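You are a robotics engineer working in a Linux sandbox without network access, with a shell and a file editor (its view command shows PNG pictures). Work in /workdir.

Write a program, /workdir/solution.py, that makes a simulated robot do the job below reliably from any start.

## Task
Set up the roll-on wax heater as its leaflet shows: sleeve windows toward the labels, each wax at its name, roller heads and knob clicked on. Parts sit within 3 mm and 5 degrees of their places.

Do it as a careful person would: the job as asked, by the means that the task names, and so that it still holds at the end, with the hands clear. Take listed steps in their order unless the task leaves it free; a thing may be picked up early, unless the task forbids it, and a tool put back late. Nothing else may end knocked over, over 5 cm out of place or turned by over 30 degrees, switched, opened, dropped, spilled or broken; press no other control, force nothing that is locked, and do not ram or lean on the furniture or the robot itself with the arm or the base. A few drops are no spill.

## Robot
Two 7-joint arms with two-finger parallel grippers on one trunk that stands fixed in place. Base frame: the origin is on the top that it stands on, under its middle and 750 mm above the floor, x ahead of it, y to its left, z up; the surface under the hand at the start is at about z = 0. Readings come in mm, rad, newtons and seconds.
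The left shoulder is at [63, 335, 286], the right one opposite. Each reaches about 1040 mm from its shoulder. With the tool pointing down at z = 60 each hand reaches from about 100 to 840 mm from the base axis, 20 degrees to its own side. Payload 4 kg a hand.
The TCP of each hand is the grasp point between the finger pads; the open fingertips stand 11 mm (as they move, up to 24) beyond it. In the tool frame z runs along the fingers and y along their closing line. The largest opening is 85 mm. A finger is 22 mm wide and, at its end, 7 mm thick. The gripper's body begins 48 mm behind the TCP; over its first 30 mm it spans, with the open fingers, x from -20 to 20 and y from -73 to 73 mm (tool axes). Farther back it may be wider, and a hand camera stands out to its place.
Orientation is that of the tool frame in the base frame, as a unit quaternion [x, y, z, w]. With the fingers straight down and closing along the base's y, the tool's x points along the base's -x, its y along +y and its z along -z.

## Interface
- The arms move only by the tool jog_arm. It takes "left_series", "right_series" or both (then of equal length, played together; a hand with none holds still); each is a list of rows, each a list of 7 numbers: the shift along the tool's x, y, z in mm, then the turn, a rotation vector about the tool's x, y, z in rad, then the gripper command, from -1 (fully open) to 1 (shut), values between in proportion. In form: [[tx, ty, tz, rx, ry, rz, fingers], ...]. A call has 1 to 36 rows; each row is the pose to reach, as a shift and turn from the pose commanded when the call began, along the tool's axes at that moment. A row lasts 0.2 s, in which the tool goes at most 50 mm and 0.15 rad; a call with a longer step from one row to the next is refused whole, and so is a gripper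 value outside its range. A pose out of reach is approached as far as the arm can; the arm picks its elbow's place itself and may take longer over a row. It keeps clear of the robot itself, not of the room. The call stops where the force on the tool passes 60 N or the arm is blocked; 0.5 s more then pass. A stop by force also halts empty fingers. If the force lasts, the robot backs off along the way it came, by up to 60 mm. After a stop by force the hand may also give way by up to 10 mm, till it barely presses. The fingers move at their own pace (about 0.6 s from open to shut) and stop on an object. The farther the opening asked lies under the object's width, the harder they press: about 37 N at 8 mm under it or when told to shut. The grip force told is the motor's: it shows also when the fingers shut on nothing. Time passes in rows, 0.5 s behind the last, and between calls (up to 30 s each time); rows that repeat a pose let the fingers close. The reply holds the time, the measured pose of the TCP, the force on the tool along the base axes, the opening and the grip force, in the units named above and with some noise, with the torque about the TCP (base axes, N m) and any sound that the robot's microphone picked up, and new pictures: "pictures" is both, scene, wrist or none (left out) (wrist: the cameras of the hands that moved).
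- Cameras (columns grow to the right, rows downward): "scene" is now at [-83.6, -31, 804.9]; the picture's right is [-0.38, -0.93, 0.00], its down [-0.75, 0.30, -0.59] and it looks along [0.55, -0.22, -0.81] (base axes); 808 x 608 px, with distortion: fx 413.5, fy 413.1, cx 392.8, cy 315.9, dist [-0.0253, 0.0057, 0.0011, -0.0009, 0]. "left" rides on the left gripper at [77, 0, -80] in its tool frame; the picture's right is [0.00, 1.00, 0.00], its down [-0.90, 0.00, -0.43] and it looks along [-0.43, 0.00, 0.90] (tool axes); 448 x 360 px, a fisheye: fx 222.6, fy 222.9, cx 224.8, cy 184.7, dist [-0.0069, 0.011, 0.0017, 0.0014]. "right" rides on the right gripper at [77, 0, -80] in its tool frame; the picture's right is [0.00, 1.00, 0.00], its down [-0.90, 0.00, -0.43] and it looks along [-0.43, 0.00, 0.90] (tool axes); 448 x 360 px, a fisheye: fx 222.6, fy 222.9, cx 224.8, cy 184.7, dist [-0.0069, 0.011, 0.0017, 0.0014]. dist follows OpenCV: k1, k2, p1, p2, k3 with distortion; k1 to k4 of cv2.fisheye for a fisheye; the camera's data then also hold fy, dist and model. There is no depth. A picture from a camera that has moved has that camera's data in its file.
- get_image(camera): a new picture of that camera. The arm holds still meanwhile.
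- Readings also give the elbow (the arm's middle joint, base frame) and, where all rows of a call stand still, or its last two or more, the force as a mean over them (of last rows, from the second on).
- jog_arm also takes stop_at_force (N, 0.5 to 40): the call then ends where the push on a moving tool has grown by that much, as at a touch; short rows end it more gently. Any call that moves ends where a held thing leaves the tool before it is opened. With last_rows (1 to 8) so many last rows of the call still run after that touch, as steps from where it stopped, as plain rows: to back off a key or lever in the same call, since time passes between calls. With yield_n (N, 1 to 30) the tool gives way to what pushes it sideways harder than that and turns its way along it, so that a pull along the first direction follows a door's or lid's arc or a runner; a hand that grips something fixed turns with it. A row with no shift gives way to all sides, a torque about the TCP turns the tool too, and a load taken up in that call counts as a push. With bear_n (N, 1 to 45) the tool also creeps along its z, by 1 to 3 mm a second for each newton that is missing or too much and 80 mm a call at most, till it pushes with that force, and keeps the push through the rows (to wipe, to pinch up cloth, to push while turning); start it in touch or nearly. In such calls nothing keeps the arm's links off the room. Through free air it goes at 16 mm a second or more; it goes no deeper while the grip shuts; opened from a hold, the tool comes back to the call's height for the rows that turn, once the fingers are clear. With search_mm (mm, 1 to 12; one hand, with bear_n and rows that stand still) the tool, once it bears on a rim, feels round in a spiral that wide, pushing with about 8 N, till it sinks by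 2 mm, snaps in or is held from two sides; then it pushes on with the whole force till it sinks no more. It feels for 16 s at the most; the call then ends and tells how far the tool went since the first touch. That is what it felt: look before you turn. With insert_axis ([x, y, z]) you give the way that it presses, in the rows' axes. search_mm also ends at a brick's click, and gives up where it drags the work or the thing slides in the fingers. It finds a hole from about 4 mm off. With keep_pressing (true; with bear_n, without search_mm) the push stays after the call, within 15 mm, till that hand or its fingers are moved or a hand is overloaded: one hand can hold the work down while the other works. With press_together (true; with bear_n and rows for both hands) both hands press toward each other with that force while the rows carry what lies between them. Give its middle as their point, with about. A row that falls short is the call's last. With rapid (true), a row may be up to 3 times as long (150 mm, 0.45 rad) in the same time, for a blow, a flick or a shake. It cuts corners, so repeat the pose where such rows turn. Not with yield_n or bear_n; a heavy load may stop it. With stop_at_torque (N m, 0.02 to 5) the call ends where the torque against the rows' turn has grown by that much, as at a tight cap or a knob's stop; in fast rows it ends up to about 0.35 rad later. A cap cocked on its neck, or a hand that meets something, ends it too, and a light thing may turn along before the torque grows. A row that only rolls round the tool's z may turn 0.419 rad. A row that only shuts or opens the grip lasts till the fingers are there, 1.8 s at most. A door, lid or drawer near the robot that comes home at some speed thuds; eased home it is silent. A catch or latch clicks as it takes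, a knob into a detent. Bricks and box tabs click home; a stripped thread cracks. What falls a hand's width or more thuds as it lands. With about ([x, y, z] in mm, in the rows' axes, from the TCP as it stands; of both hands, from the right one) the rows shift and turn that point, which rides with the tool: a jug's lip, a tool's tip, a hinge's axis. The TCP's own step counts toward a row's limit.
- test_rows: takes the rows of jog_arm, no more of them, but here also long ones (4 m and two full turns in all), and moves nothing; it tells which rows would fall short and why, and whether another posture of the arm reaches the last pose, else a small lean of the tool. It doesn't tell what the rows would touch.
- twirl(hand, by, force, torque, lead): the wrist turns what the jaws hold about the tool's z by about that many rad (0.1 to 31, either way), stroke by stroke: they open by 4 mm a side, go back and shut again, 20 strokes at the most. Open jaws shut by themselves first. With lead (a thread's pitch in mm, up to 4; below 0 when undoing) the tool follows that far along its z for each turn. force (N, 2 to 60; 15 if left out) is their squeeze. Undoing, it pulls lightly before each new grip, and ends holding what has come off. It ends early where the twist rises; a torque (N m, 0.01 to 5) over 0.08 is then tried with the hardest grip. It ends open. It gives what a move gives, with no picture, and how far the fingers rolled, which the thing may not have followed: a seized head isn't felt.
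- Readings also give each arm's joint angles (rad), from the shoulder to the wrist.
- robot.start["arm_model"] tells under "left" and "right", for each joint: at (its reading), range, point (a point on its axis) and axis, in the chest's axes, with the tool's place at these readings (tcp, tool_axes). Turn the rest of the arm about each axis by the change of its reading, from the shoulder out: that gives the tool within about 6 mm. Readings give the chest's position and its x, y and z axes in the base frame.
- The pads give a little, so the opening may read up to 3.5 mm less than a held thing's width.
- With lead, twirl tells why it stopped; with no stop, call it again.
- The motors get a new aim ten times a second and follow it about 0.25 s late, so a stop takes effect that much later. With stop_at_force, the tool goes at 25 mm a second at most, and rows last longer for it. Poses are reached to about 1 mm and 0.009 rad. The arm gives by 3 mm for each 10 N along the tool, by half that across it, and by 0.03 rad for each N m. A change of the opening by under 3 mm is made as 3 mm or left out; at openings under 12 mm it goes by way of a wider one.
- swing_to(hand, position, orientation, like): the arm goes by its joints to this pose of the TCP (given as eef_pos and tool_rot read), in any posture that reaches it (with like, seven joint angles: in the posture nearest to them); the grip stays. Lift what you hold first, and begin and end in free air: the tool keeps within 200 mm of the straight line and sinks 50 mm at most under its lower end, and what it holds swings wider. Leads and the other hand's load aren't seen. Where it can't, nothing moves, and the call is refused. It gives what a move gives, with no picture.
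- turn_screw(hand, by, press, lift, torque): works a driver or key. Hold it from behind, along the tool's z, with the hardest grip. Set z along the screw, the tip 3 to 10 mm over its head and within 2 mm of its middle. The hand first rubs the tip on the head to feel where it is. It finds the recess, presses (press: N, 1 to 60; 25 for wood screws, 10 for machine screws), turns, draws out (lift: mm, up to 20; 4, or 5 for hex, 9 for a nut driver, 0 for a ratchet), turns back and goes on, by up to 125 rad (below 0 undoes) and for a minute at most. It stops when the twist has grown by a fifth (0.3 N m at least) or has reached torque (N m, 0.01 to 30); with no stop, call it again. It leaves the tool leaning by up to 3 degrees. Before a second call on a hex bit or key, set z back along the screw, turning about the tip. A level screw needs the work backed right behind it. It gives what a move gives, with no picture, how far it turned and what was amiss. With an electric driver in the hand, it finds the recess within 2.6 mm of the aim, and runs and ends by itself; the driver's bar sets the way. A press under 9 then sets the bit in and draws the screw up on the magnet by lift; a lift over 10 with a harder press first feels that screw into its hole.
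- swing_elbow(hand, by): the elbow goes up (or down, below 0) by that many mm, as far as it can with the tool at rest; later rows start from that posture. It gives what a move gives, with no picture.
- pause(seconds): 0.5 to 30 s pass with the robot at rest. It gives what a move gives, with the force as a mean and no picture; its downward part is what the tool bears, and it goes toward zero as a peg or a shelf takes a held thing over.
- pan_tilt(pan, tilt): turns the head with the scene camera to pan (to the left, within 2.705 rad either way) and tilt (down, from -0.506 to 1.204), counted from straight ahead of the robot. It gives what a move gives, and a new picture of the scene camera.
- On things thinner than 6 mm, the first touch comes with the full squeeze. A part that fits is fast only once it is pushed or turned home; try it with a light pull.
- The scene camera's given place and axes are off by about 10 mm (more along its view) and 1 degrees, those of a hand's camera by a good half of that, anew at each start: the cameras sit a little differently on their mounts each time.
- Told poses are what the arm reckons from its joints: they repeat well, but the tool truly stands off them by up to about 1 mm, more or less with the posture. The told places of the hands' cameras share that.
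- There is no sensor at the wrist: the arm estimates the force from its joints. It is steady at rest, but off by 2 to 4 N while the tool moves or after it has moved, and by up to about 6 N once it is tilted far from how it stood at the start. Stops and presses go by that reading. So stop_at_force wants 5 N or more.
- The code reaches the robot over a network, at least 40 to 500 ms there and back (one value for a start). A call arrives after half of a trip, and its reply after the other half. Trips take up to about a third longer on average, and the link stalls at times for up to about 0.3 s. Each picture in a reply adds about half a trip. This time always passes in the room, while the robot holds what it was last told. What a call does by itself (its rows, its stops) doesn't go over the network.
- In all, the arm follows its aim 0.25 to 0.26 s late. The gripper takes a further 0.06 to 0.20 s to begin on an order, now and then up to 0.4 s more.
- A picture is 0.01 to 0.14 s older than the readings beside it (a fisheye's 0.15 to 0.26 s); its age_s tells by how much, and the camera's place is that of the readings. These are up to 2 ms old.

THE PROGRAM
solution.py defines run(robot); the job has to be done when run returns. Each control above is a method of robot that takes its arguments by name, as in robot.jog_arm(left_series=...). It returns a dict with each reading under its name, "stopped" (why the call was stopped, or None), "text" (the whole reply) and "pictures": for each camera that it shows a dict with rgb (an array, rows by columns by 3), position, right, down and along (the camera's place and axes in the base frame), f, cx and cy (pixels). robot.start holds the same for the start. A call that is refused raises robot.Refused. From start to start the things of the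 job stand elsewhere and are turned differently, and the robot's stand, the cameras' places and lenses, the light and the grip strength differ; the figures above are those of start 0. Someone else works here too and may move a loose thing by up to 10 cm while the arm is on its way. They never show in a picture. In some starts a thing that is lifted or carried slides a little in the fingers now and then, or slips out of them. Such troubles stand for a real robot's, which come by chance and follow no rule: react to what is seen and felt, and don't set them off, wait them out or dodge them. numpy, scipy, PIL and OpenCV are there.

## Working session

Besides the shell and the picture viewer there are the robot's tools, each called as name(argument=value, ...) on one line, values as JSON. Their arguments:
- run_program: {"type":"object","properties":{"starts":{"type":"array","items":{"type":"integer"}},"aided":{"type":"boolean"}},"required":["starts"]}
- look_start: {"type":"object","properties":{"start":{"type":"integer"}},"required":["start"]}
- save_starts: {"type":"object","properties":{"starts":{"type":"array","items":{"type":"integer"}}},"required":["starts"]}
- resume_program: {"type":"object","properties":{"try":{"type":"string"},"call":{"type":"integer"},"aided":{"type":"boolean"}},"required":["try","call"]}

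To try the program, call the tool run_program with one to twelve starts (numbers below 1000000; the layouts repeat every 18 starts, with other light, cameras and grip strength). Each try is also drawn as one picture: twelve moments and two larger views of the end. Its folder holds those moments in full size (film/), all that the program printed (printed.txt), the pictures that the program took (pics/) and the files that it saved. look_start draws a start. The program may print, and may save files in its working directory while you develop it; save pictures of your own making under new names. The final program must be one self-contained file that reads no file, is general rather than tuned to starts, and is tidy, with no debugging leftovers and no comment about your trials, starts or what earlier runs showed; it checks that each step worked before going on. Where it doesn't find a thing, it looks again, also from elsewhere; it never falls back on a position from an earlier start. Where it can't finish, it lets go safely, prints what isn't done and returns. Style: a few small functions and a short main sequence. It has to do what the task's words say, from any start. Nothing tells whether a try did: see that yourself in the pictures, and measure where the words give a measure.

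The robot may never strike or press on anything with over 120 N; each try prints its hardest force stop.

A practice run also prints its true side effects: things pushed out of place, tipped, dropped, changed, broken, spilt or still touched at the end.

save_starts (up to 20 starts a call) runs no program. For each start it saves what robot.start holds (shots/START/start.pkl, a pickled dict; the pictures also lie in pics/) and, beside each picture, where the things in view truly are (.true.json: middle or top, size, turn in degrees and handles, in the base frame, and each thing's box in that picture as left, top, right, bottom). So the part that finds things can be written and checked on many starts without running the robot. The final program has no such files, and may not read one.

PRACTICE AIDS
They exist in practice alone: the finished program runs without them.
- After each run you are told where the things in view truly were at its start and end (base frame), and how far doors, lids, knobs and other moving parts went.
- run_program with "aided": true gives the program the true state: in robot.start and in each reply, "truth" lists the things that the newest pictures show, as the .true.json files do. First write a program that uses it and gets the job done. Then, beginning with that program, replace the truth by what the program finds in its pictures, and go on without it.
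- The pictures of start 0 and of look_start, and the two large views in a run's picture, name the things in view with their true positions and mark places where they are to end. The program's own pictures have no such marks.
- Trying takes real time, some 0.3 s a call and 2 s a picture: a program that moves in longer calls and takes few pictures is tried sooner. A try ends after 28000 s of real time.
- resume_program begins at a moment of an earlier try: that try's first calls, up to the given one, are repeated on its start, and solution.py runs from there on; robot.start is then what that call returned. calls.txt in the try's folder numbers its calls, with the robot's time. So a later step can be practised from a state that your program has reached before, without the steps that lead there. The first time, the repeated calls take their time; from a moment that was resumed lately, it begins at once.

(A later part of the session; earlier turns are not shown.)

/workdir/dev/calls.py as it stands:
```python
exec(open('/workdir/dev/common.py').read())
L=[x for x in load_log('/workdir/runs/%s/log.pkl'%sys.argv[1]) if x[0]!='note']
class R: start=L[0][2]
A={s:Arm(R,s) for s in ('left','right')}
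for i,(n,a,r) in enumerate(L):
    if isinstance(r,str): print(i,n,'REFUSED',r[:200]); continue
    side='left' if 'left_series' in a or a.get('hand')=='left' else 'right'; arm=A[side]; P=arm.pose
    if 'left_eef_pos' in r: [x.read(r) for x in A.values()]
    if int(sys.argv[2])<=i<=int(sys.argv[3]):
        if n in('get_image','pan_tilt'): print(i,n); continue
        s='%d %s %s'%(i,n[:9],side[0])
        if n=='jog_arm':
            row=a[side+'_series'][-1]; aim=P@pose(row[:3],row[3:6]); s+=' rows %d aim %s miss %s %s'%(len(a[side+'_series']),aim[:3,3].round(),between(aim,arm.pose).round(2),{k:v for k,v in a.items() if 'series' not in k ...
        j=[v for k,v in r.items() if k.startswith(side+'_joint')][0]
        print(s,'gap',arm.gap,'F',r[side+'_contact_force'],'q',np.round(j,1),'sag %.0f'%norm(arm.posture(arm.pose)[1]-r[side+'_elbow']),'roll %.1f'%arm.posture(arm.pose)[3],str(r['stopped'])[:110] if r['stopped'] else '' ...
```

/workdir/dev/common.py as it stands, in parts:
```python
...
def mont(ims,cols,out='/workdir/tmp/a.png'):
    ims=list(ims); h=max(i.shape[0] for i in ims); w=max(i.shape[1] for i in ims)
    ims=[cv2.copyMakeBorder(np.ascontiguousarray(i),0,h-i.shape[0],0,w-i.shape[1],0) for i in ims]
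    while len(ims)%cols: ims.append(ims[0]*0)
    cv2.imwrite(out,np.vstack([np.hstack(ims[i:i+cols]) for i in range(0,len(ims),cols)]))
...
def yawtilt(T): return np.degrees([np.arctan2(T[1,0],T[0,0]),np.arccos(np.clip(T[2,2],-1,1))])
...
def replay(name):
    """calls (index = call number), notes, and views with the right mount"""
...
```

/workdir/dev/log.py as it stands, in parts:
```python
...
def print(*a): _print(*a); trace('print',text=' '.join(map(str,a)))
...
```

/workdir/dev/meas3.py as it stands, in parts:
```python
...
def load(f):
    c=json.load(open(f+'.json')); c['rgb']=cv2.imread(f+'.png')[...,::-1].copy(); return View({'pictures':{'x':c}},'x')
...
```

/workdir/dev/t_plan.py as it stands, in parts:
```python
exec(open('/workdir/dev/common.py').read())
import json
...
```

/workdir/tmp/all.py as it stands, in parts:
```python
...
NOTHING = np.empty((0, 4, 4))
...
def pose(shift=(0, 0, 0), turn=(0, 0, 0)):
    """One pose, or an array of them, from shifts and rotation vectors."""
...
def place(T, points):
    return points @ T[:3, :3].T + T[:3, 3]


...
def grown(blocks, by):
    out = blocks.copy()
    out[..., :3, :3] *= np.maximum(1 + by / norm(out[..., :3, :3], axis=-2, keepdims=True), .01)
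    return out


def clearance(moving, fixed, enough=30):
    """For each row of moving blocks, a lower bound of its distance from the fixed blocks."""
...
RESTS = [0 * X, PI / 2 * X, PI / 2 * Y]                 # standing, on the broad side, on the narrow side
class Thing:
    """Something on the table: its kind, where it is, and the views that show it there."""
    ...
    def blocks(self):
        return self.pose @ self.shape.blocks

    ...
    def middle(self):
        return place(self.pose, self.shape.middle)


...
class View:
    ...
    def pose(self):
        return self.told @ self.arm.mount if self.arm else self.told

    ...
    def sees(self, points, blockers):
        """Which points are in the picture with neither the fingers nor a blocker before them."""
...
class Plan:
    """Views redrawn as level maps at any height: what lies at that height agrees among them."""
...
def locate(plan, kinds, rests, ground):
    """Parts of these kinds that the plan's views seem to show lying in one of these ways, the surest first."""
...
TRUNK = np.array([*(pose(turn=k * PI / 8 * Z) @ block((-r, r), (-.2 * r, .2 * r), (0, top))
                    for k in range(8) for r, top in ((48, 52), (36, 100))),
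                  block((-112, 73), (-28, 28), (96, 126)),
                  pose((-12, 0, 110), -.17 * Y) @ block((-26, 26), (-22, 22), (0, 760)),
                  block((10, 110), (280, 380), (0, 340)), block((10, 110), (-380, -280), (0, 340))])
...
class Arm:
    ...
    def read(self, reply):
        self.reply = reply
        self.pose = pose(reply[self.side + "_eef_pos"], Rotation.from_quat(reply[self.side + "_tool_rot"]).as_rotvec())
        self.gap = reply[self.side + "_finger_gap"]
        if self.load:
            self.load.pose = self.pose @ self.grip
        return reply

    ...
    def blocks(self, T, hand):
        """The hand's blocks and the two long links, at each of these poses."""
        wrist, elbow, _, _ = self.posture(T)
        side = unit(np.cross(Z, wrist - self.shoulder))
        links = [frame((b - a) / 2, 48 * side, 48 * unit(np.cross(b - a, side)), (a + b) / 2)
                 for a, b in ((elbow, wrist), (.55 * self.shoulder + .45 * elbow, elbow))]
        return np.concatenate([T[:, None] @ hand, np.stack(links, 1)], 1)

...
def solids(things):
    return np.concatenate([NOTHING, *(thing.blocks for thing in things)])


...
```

```bash
cd /workdir && cat > dev/t_h16.py <<'EOF'
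exec(open('/workdir/dev/common.py').read())
calls,N,V,arms=replay('014_start16')
st=[d for t,d in N if t=='stock'][0]
T={k:Thing(k,p) for k,s,p in st['things'] if k in('dock','leaflet','board')}
for t in T.values(): t.score=1
bl=np.concatenate([TRUNK,grown(solids([T['dock'],T['leaflet']]),-1)])
views=[v for i,v in V.items() if i<=45 and v.arm]
tr=[t for t in views[0].truth if 'honey' in t['name']] or [t for v in views for t in v.truth if 'honey' in t['name']]
print(tr[0]); print([t for v in views for t in v.truth if 'leaflet' in t['name']][0])
c=np.array(tr[0]['centre'])
print('in leaflet frame',place(inv(T['leaflet'].pose),c))
for i,v in V.items():
    if i<=45 and v.arm: print(i,v.pose[:3,3].round(),v.sees(c[None],NOTHING),v.sees(c[None],bl),norm(v.pose[:3,3]-c).round())
plan=Plan(views,T['dock'].middle,620,bl)
for t in locate(plan,['honey']*3,RESTS,4): print('%.2f'%t.score,t.middle.round(),yawtilt(t.pose),len(t.views),clearance(grown(t.blocks[None,:1],-6),bl))
EOF
python3 dev/t_h16.py
```

```text
{'name': 'honey roll-on cartridge', 'centre': [755.0, -373.0, 15.0], 'size': [50.0, 26.0, 110.0], 'yaw': -11.0, 'tilt': 89, 'foot_top_z': [0.0, 29.0]}
{'name': 'wax heater leaflet', 'centre': [640.0, -138.0, 133.0], 'size': [420.0, 193.0, 265.0], 'yaw': -45.0, 'tilt': 0, 'foot_top_z': [0.0, 265.0]}
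in leaflet frame [247.57   5.66  15.  ]
7 [ 623. -401.  384.] [ True] [ True] 393.0
10 [ 566. -183.  383.] [ True] [ True] 455.0
13 [ 466. -423.  383.] [ True] [ True] 471.0
15 [ 269. -323.  427.] [False] [False] 639.0
18 [ 125. -130.  428.] [False] [False] 792.0
21 [260. 115. 431.] [False] [False] 810.0
23 [431. -16. 432.] [False] [False] 637.0
25 [ 599. -158.  432.] [ True] [ True] 495.0
27 [ 763. -311.  431.] [ True] [ True] 421.0
29 [ 861. -453.  420.] [ True] [ True] 426.0
31 [ 730. -686.  431.] [False] [False] 521.0
33 [ 562. -544.  431.] [ True] [ True] 489.0
35 [ 604. -381.  230.] [False] [False] 262.0
38 [ 561. -239.  230.] [ True] [ True] 319.0
41 [ 412. -199.  231.] [False] [False] 441.0
45 [ 470. -353.  230.] [ True] [ True] 357.0
0.87 [ 754. -377.   15.] [168.89  88.6 ] 4 [-8.02]
0.56 [ 519. -598.   51.] [77.07  0.19] 4 [30.]
0.54 [ 798. -514.   59.] [34.29  0.18] 4 [30.]
0.47 [ 748. -410.   14.] [169.02  88.36] 4 [10.2]
0.33 [ 741. -444.   13.] [169.29  92.  ] 4 [30.]
0.31 [237. -80.  47.] [135.17 179.08] 4 [30.]
0.28 [ 724. -366.   14.] [82.62 83.56] 4 [-10.47]
0.28 [351. 113.  51.] [ 31.73 176.63] 3 [30.]
0.25 [364. -70.  15.] [18.28 95.1 ] 4 [27.76]
0.23 [ 231. -233.   22.] [133.77  85.26] 4 [30.]
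0.22 [ 359. -335.   16.] [79.77 95.83] 4 [30.]
0.21 [ 32. -63.  60.] [-179.98  173.96] 2 [7.97]
```

```bash
cd /workdir && python3 dev/notes.py 014_start11 430 480; python3 dev/calls.py 014_start11 440 452 | cut -c1-330;  python3 dev/notes.py 014_start11 0 60 stock | grep -E "board|cover|dock|leaf"
```

```text
430 load n=47 kept=0.49 slid=0.55 off=[0.3 0.0 0.2 | 0.0 -0.1 -0.0]
430 in over=-0.55 clicked=False
435 dock n=424 score=0.70 off=[0.3 0.0 0.0 | -0.0 0.0 0.0]
435 check score=0.65 off=[0.2 0.4 -0.3 | -0.1 1.4 -0.2]
441 inspect kind=cover lost=False found=0.69 [298.5 -54.4   4.2] y137 t16
441 move name=aloe cover side=right cost=9.99 seats=False grip=[ 0.   5.8 33.5] y-90 t165 end=[ 559.7 -557.4    8.7] y135 t0 part=[298.5 -54.4   4.2] y137 t16
444 pick n=44 score=0.59 off=[0.6 0.8 -0.2 | -0.1 0.1 0.3]
447 shut gap=48.10 off=[-1.0 -0.7 -7.9 | -1.0 -0.1 0.1]
450 print text=aloe cover: the fingers shut to 48 mm, which is not the cover
456 inspect kind=cover lost=False found=0.76 [309.1 -56.7   0. ] y134 t0
456 move name=aloe cover side=left cost=8.43 seats=False grip=[ 0.   0.  25.3] y90 t180 end=[233.7 -62.9   7.4] y-75 t0 part=[309.1 -56.7   0. ] y134 t0
463 pick n=70 score=0.53 off=[0.2 0.9 -0.0 | -0.1 0.0 0.6]
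466 shut gap=56.10 off=[0.3 -0.3 -0.4 | 0.1 0.1 0.2]
470 load n=54 kept=0.48 slid=0.58 off=[-0.6 -0.1 0.1 | -0.0 4.0 0.0]
472 down touched=True off=[-0.1 -0.1 -1.8 | 0.2 0.2 -0.1]
440 jog_arm r rows 3 aim [299. -53. 148.] miss [ 0.06 -0.3  -0.06 -0.    0.    0.  ]  gap 84.8 F [1.4, -1.4, 1.3] q [ 0.6  0.4 -0.4  2.   0.2  0.8 -0.3] sag 52 roll -0.1  
441 get_image
442 jog_arm r rows 15 aim [300. -51.  88.] miss [-0.8  -0.31 -0.2   0.    0.   -0.  ]  gap 73.9 F [-0.5, -2.4, 1.1] q [ 0.6  0.5 -0.4  2.1  0.4  0.6  0.1] sag 73 roll 0.4  
443 swing_elb r gap 73.9 F [0.3, -0.4, 1.3] q [ 0.7  0.5 -0.3  2.1  0.3  0.6  0.2] sag 50 roll 0.4  
444 get_image
445 jog_arm r rows 3 aim [299. -51.  78.] miss [ 0.18 -0.09  0.48  0.   -0.   -0.  ]  gap 73.9 F [-0.1, -0.7, 1.7] q [ 0.7  0.5 -0.3  2.1  0.3  0.6  0.2] sag 49 roll 0.4  
446 jog_arm r rows 10 aim [299. -52.  38.] miss [ 0.14  0.52 -0.7  -0.    0.    0.  ] {'stop_at_force': 9} gap 73.9 F [1.4, 0.0, 2.0] q [ 0.7  0.6 -0.2  2.1  0.3  0.5  0.1] sag 45 roll 0.4  
447 jog_arm r rows 1 aim [300. -52.  39.] miss [-1.16 -1.25 -7.21 -0.02 -0.    0.  ]  gap 48.1 F [-5.3, -2.9, 12.3] q [ 0.7  0.6 -0.2  2.1  0.3  0.5  0.1] sag 42 roll 0.4 stopped in row 1 (right hand): the force on the tool passed its limit at 60 N (the readings are from after the 
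448 jog_arm r rows 1 aim [298. -52.  46.] miss [ 0.15 -0.25  0.19  0.    0.    0.  ]  gap 73.3 F [-0.6, -1.1, 1.6] q [ 0.7  0.6 -0.2  2.1  0.3  0.5  0.1] sag 43 roll 0.4  
449 jog_arm r rows 4 aim [296. -51.  96.] miss [0.28 1.45 2.41 0.01 0.01 0.  ]  gap 73.3 F [0.4, -1.9, 0.7] q [ 0.7  0.5 -0.3  2.1  0.3  0.6  0.2] sag 49 roll 0.4  
450 jog_arm r rows 1 aim [296. -51.  96.] miss [-0.1   0.17 -0.02 -0.   -0.   -0.  ]  gap 73.3 F [-0.2, -0.8, 0.6] q [ 0.7  0.5 -0.3  2.1  0.3  0.6  0.2] sag 47 roll 0.4  
451 jog_arm r rows 29 aim [274. -52. 145.] miss [-0.03 -0.28 -0.06  0.    0.    0.01]  gap 85.3 F [-0.6, -2.2, 1.0] q [ 0.5  0.4 -0.8  2.1  0.7  0.8  1.7] sag 92 roll 2.1  
452 swing_elb r gap 85.3 F [-0.6, -2.6, 1.8] q [ 0.7  0.3 -0.5  2.2  0.5  0.7  1.9] sag 54 roll 2.1  
   dock 0.82 [ 390. -246.    8.] yaw -45 tilt 0
   leaflet 1.00 [ 474. -172.    0.] yaw -44 tilt 0
   cover 0.76 [ 201. -260.    7.] yaw 53 tilt 14
   cover 0.75 [ 174. -215.    7.] yaw 45 tilt 4
   cover 0.75 [298. -55.   5.] yaw 137 tilt 14
   board 0.68 [ 361. -275.   -1.] yaw -45 tilt 0 mount=[ 6.4 -3.3 -0.3] y1 t0
```

```bash
cd /workdir && python3 dev/notes.py 014_start10 0 400 move,print,shut,pick | cut -c1-250
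```

```text
51 move name=knob side=left cost=3.43 seats=True grip=[-0.  -0.  28.2] y-105 t180 end=[409. 188.  44.] y135 t0 part=[453.5 422.1   8. ] y32 t0
54 pick n=58 score=0.71 off=[-0.3 0.3 -0.0 | -0.1 0.0 0.3]
57 shut gap=29.60 off=[-0.4 0.1 0.0 | 0.1 -0.3 -0.3]
85 move name=honey sleeve side=left cost=2.94 seats=True grip=[-0.   0.  85.4] y180 t180 end=[576.9 349.9  24.1] y-135 t0 part=[591.4 565.4   8.2] y-70 t0
87 pick n=109 score=0.81 off=[0.0 0.0 -0.0 | -0.0 0.1 0.2]
90 shut gap=38.00 off=[-0.5 0.4 -0.0 | -0.1 0.1 0.2]
109 move name=rose sleeve side=left cost=2.84 seats=True grip=[ 5.   0.  90.7] y180 t165 end=[517.  289.8  24. ] y-135 t0 part=[696.9 540.9   8.2] y-135 t0
111 pick n=68 score=0.83 off=[0.4 0.1 -0.2 | -0.1 0.2 0.1]
114 shut gap=38.00 off=[-0.0 -0.1 -0.4 | -0.1 0.0 0.3]
132 move name=aloe sleeve side=left cost=7.74 seats=False grip=[-0.  -2.3 90.5] y90 t165 end=[496.4 424.3   8.3] y-135 t0 part=[838.6 369.9   0.2] y-85 t0
134 pick n=68 score=0.73 off=[-0.2 -0.1 -0.1 | 0.1 0.0 0.1]
137 shut gap=71.20 off=[0.2 -0.9 -0.6 | -0.1 -0.0 0.1]
139 print text=aloe sleeve: the fingers shut to 71 mm, which is not the sleeve
145 move name=aloe sleeve side=left cost=6.81 seats=False grip=[-0.  -2.3 90.5] y90 t165 end=[496.4 424.3   8.3] y-135 t0 part=[838.1 371.1   0.1] y-85 t0
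147 pick n=68 score=0.73 off=[0.2 0.2 -0.1 | 0.0 0.0 0.0]
150 shut gap=71.20 off=[0.1 0.1 -0.8 | 0.2 -0.2 0.2]
152 print text=aloe sleeve: the fingers shut to 71 mm, which is not the sleeve
157 move name=aloe sleeve side=left cost=6.84 seats=False grip=[-0.  -2.3 90.5] y90 t165 end=[496.4 424.3   8.3] y-135 t0 part=[838.6 370.9   0. ] y-84 t0
159 pick n=68 score=0.76 off=[0.1 0.0 -0.1 | 0.1 0.0 -0.2]
162 shut gap=71.20 off=[1.0 -0.3 -0.8 | -0.2 0.2 0.1]
164 print text=aloe sleeve: the fingers shut to 71 mm, which is not the sleeve
169 move name=aloe sleeve side=left cost=6.65 seats=False grip=[-0.  -2.3 90.5] y90 t165 end=[496.4 424.3   8.3] y-135 t0 part=[838.5 371.3   0. ] y-84 t0
171 pick n=68 score=0.71 off=[0.3 0.1 -0.1 | 0.0 0.1 -0.1]
174 shut gap=71.20 off=[0.8 0.6 -0.3 | -0.1 -0.1 0.2]
176 print text=aloe sleeve: the fingers shut to 71 mm, which is not the sleeve
181 move name=aloe sleeve side=left cost=6.63 seats=False grip=[-22.2   0.   66.2] y180 t135 end=[662.6 569.1   7.9] y-15 t0 part=[839.  370.6   0. ] y-84 t0
184 pick n=111 score=0.61 off=[1.1 0.6 0.5 | -0.1 -0.0 0.1]
187 shut gap=38.00 off=[0.1 0.2 -0.9 | -0.2 -0.4 -0.1]
212 move name=aloe sleeve side=left cost=2.62 seats=True grip=[ 0.  -0.  95.4] y-0 t180 end=[456.8 229.5  24. ] y-135 t0 part=[659.  570.3   8.3] y-16 t0
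214 pick n=109 score=0.81 off=[-0.2 0.1 -0.0 | 0.2 0.1 0.3]
217 shut gap=38.00 off=[0.2 -0.6 -0.0 | -0.3 -0.1 0.4]
239 move name=honey cartridge side=left cost=2.94 seats=True grip=[  0.   -0.  105.5] y-0 t180 end=[577.6 350.   34. ] y45 t0 part=[276.8  62.9   7.8] y1 t0
241 pick n=97 score=0.74 off=[-0.2 -0.3 0.1 | 0.1 -0.2 -0.2]
244 shut gap=26.00 off=[-0.2 -0.6 0.3 | 0.3 -0.1 0.5]
264 move name=rose cartridge side=left cost=8.90 seats=False grip=[-12.6   0.   22.7] y0 t60 end=[686.6 509.1  32.5] y146 t90 part=[126.2 134.1  24.9] y-96 t90
266 pick n=75 score=0.77 off=[-0.0 0.6 0.4 | 0.1 -0.1 -0.0]
269 shut gap=26.00 off=[0.3 -0.3 -0.5 | 0.0 0.1 0.4]
283 move name=rose cartridge side=left cost=6.65 seats=False grip=[-17.8   0.   40.3] y180 t120 end=[411.5 339.5   8.5] y-75 t0 part=[687.6 509.5  33.1] y-163 t90
287 pick n=54 score=0.67 off=[0.1 0.4 0.1 | 0.0 0.0 -0.0]
290 shut gap=26.00 off=[-0.2 0.1 -0.4 | 0.1 0.1 -0.2]
305 move name=rose cartridge side=left cost=2.94 seats=True grip=[ -0.    0.  105.5] y180 t180 end=[517.  289.5  34. ] y-135 t0 part=[412.  339.8   8. ] y-75 t0
307 pick n=97 score=0.71 off=[0.1 0.2 -0.0 | -0.0 -0.0 -0.6]
310 shut gap=26.00 off=[-0.4 -0.1 -0.1 | 0.2 -0.3 0.0]
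331 move name=aloe cartridge side=left cost=7.29 seats=False grip=[ -0.  -15.1  20.7] y90 t120 end=[666.2 593.9   8. ] y-135 t0 part=[223.5  -1.3  13.1] y166 t90
333 pick n=125 score=0.78 off=[0.3 -0.1 -0.2 | 0.1 0.0 0.1]
336 shut gap=50.00 off=[-0.4 0.0 0.4 | 0.1 0.0 -0.2]
352 move name=aloe cartridge side=left cost=3.22 seats=True grip=[ -0.    0.  105.5] y180 t180 end=[457.1 229.6  34. ] y-135 t0 part=[667.  594.2   8. ] y-135 t0
354 pick n=97 score=0.65 off=[0.2 0.1 -0.0 | -0.1 0.0 0.3]
357 shut gap=26.00 off=[0.4 -0.2 0.2 | 0.2 0.3 0.2]
376 move name=honey roller head side=left cost=4.14 seats=True grip=[-0.   0.  25.7] y180 t180 end=[578.2 348.8 136. ] y-135 t0 part=[307.9 158.8   7.9] y45 t0
379 pick n=124 score=0.64 off=[0.1 0.3 -0.0 | -0.1 0.1 0.0]
382 shut gap=32.00 off=[-0.6 -0.4 0.6 | -0.1 -0.3 -0.1]
```

```bash
cd /workdir && cat > dev/t_c11.py <<'EOF'
exec(open('/workdir/dev/common.py').read())
calls,N,V,arms=replay('014_start11')
for i in sorted(V):
    if 436<i<465:
        print(i,[(t['name'][:8],t['centre'],t['yaw'],t['tilt'],t['foot_top_z']) for t in V[i].truth if norm(np.array(t['centre'][:2])-(300,-55))<110])
print(calls[447][1]); print(calls[447][2]['text'])
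ims=[cv2.resize(V[i].picture['rgb'][::-1,::-1,::-1],None,fx=1.6,fy=1.6) for i in sorted(V) if 440<i<457][:4]
mont(ims,2)
EOF
python3 dev/t_c11.py
```

```text
437 [('roller c', [300.0, -52.0, 16.0], 136.0, 17, [0.0, 32.0])]
441 [('roller c', [300.0, -52.0, 16.0], 136.0, 17, [0.0, 32.0])]
444 [('roller c', [300.0, -52.0, 16.0], 136.0, 17, [0.0, 32.0])]
453 [('roller c', [309.0, -57.0, 12.0], 134.0, 0, [0.0, 24.0])]
456 [('roller c', [309.0, -57.0, 12.0], 134.0, 0, [0.0, 24.0])]
463 [('roller c', [309.0, -57.0, 12.0], 134.0, 0, [0.0, 24.0])]
{'right_series': [[3.552713678800501e-15, 0.0, 0.0, -4.238592221856527e-20, 7.105624590534176e-19, -9.840104965724785e-19, np.float64(-0.12941176470588234)]]}
time: 1110.6
left_eef_pos: [360.0, 530.2, 415.6]
left_tool_rot: [0.956, 0.294, 0.0, 0.001]
left_contact_force: [1.4, 2.8, -1.9]
left_mean force: [0.84, 2.25, -1.94]
left_wrist_torque: [-0.28, 0.36, -0.13]
left_finger_gap: 85.3
left_gripper_force: 0.1
left_joint angles: [-0.532, 0.11, 0.07, 1.393, -0.009, 1.639, 0.003]
left_elbow: [97.1, 358.0, 704.0]
right_eef_pos: [298.1, -52.4, 45.9]
right_tool_rot: [0.789, 0.614, 0.005, 0.018]
right_contact_force: [-5.3, -2.9, 12.3]
right_mean force: [0.9, -0.6, 6.9]
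right_wrist_torque: [0.1, -0.24, -0.17]
right_finger_gap: 48.1
right_gripper_force: 10.2
right_joint angles: [0.737, 0.592, -0.209, 2.112, 0.342, 0.471, 0.103]
right_elbow: [237.1, -177.0, 636.1]
right joints allow a turn about the tool's z of: [4.712, -3.84]
chest position: [0.1, -0.0, 285.9]
chest axes: [[1.0, 0.0, 0.0001], [0.0, 1.0, 0.0], [-0.0001, 0.0, 1.0]]
head pan, tilt: [0.054, 0.976]
stops so far: 1, the hardest at 60 N
stopped in row 1 (right hand): the force on the tool passed its limit at 60 N (the readings are from after the stop); the commanded pose is now the measured one
```

View /workdir/tmp/a.png

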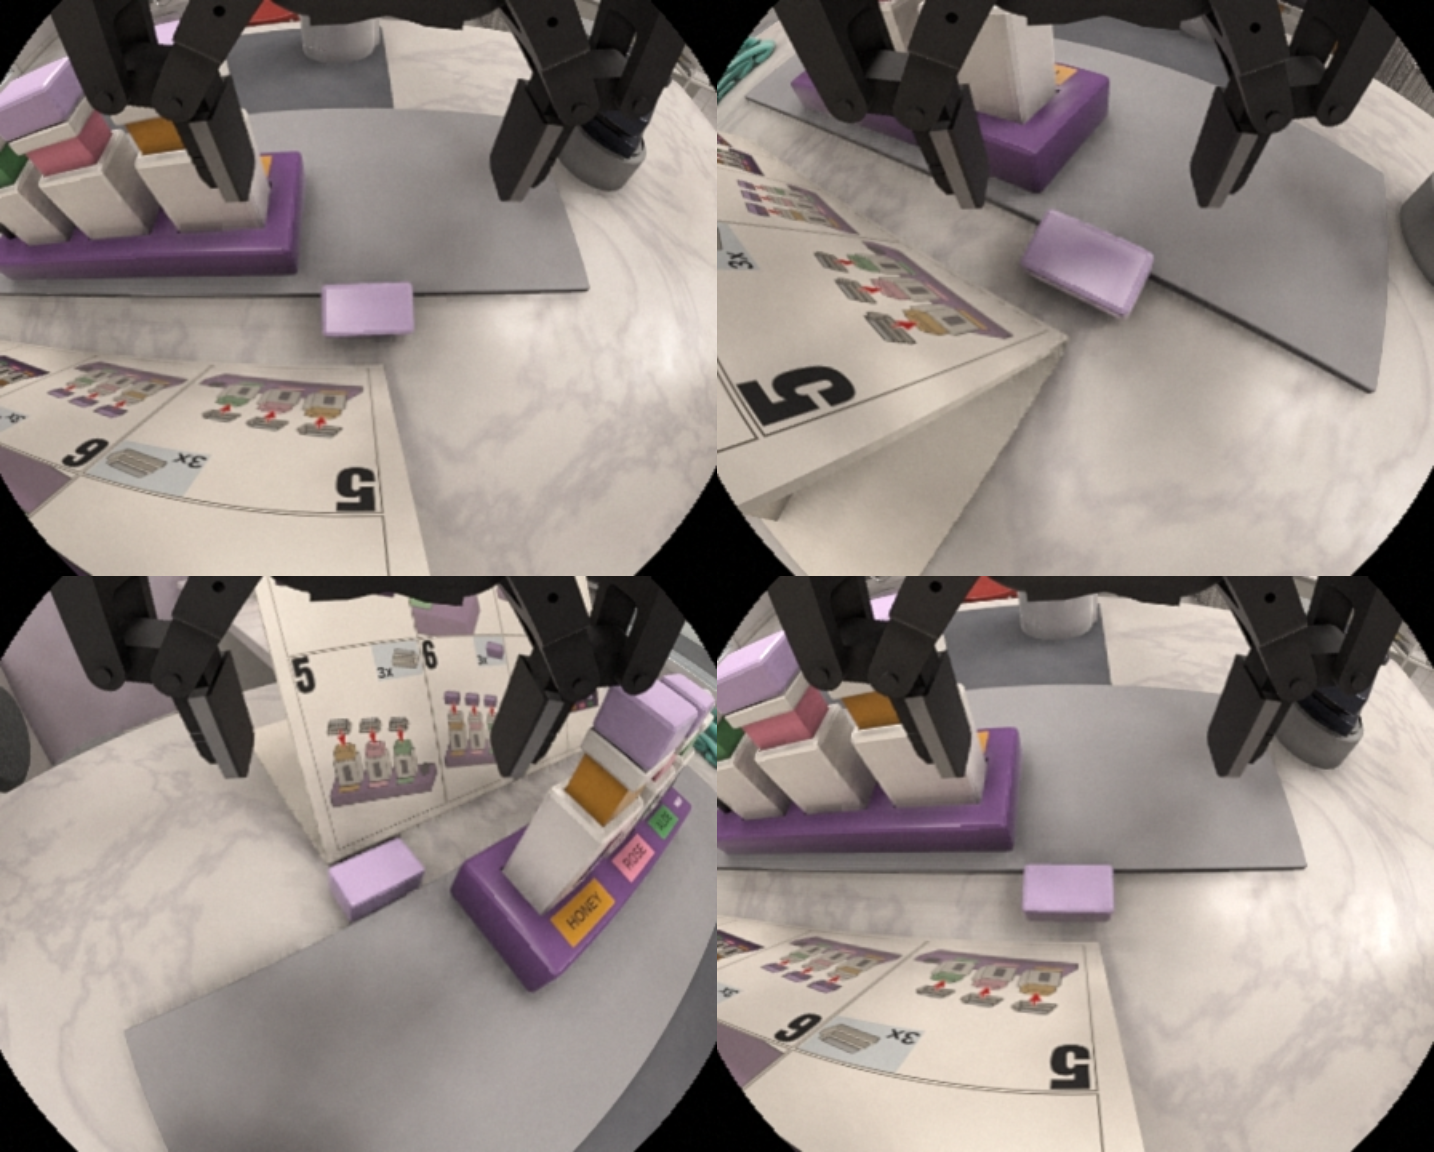

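```bash
cd /workdir && cat > dev/moved.py <<'EOF'
import pickle,sys,numpy as np,glob
for d in sorted(x for a in sys.argv[1:] for x in glob.glob('/workdir/runs/'+a)):
    last={}; n=-1; out=[]; tgt=None
    with open(d+'/log.pkl','rb') as h:
        while True:
            try: a,b,r=pickle.load(h)
            except Exception: break
            if a=='note':
                if b=='print': out.append('  %d PRINT %s'%(n,r['text']))
                continue
            n+=1
    print(d[14:],n,'calls'); print('\n'.join(out))
EOF
python3 dev/moved.py '013*' '014_start0' '014_start5' '014_start11' '014_start14'; ls runs/014_start11; cat runs/014_start11/printed.txt | tail -5
```

```text
013_start2 443 calls
  142 PRINT aloe sleeve: the sleeve slipped out of the fingers
  443 PRINT The heater is set up.
013_start3 432 calls
  205 PRINT aloe cartridge: the aloe slipped out of the fingers
  397 PRINT aloe cover: the cover is not where it was
  432 PRINT The heater is set up.
013_start9 452 calls
  72 PRINT knob: the right arm fell short of its aim
  100 PRINT knob: the right arm fell short of its aim
  452 PRINT The heater is set up.
014_start0 565 calls
  322 PRINT aloe cartridge: the aloe slipped out of the fingers
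  358 PRINT aloe cartridge: the aloe slipped out of the fingers
  565 PRINT The heater is set up.
014_start11 504 calls
  450 PRINT aloe cover: the fingers shut to 48 mm, which is not the cover
  504 PRINT The heater is set up.
014_start14 480 calls
  480 PRINT The heater is set up.
014_start5 653 calls
  341 PRINT aloe cartridge: the aloe slipped out of the fingers
  508 PRINT aloe roller head: the head slipped out of the fingers
  653 PRINT The heater is set up.
calls.txt
film
film.png
log.pkl
pics
printed.txt
solution.py
aloe cover: the fingers shut to 48 mm, which is not the cover
The heater is set up.
```

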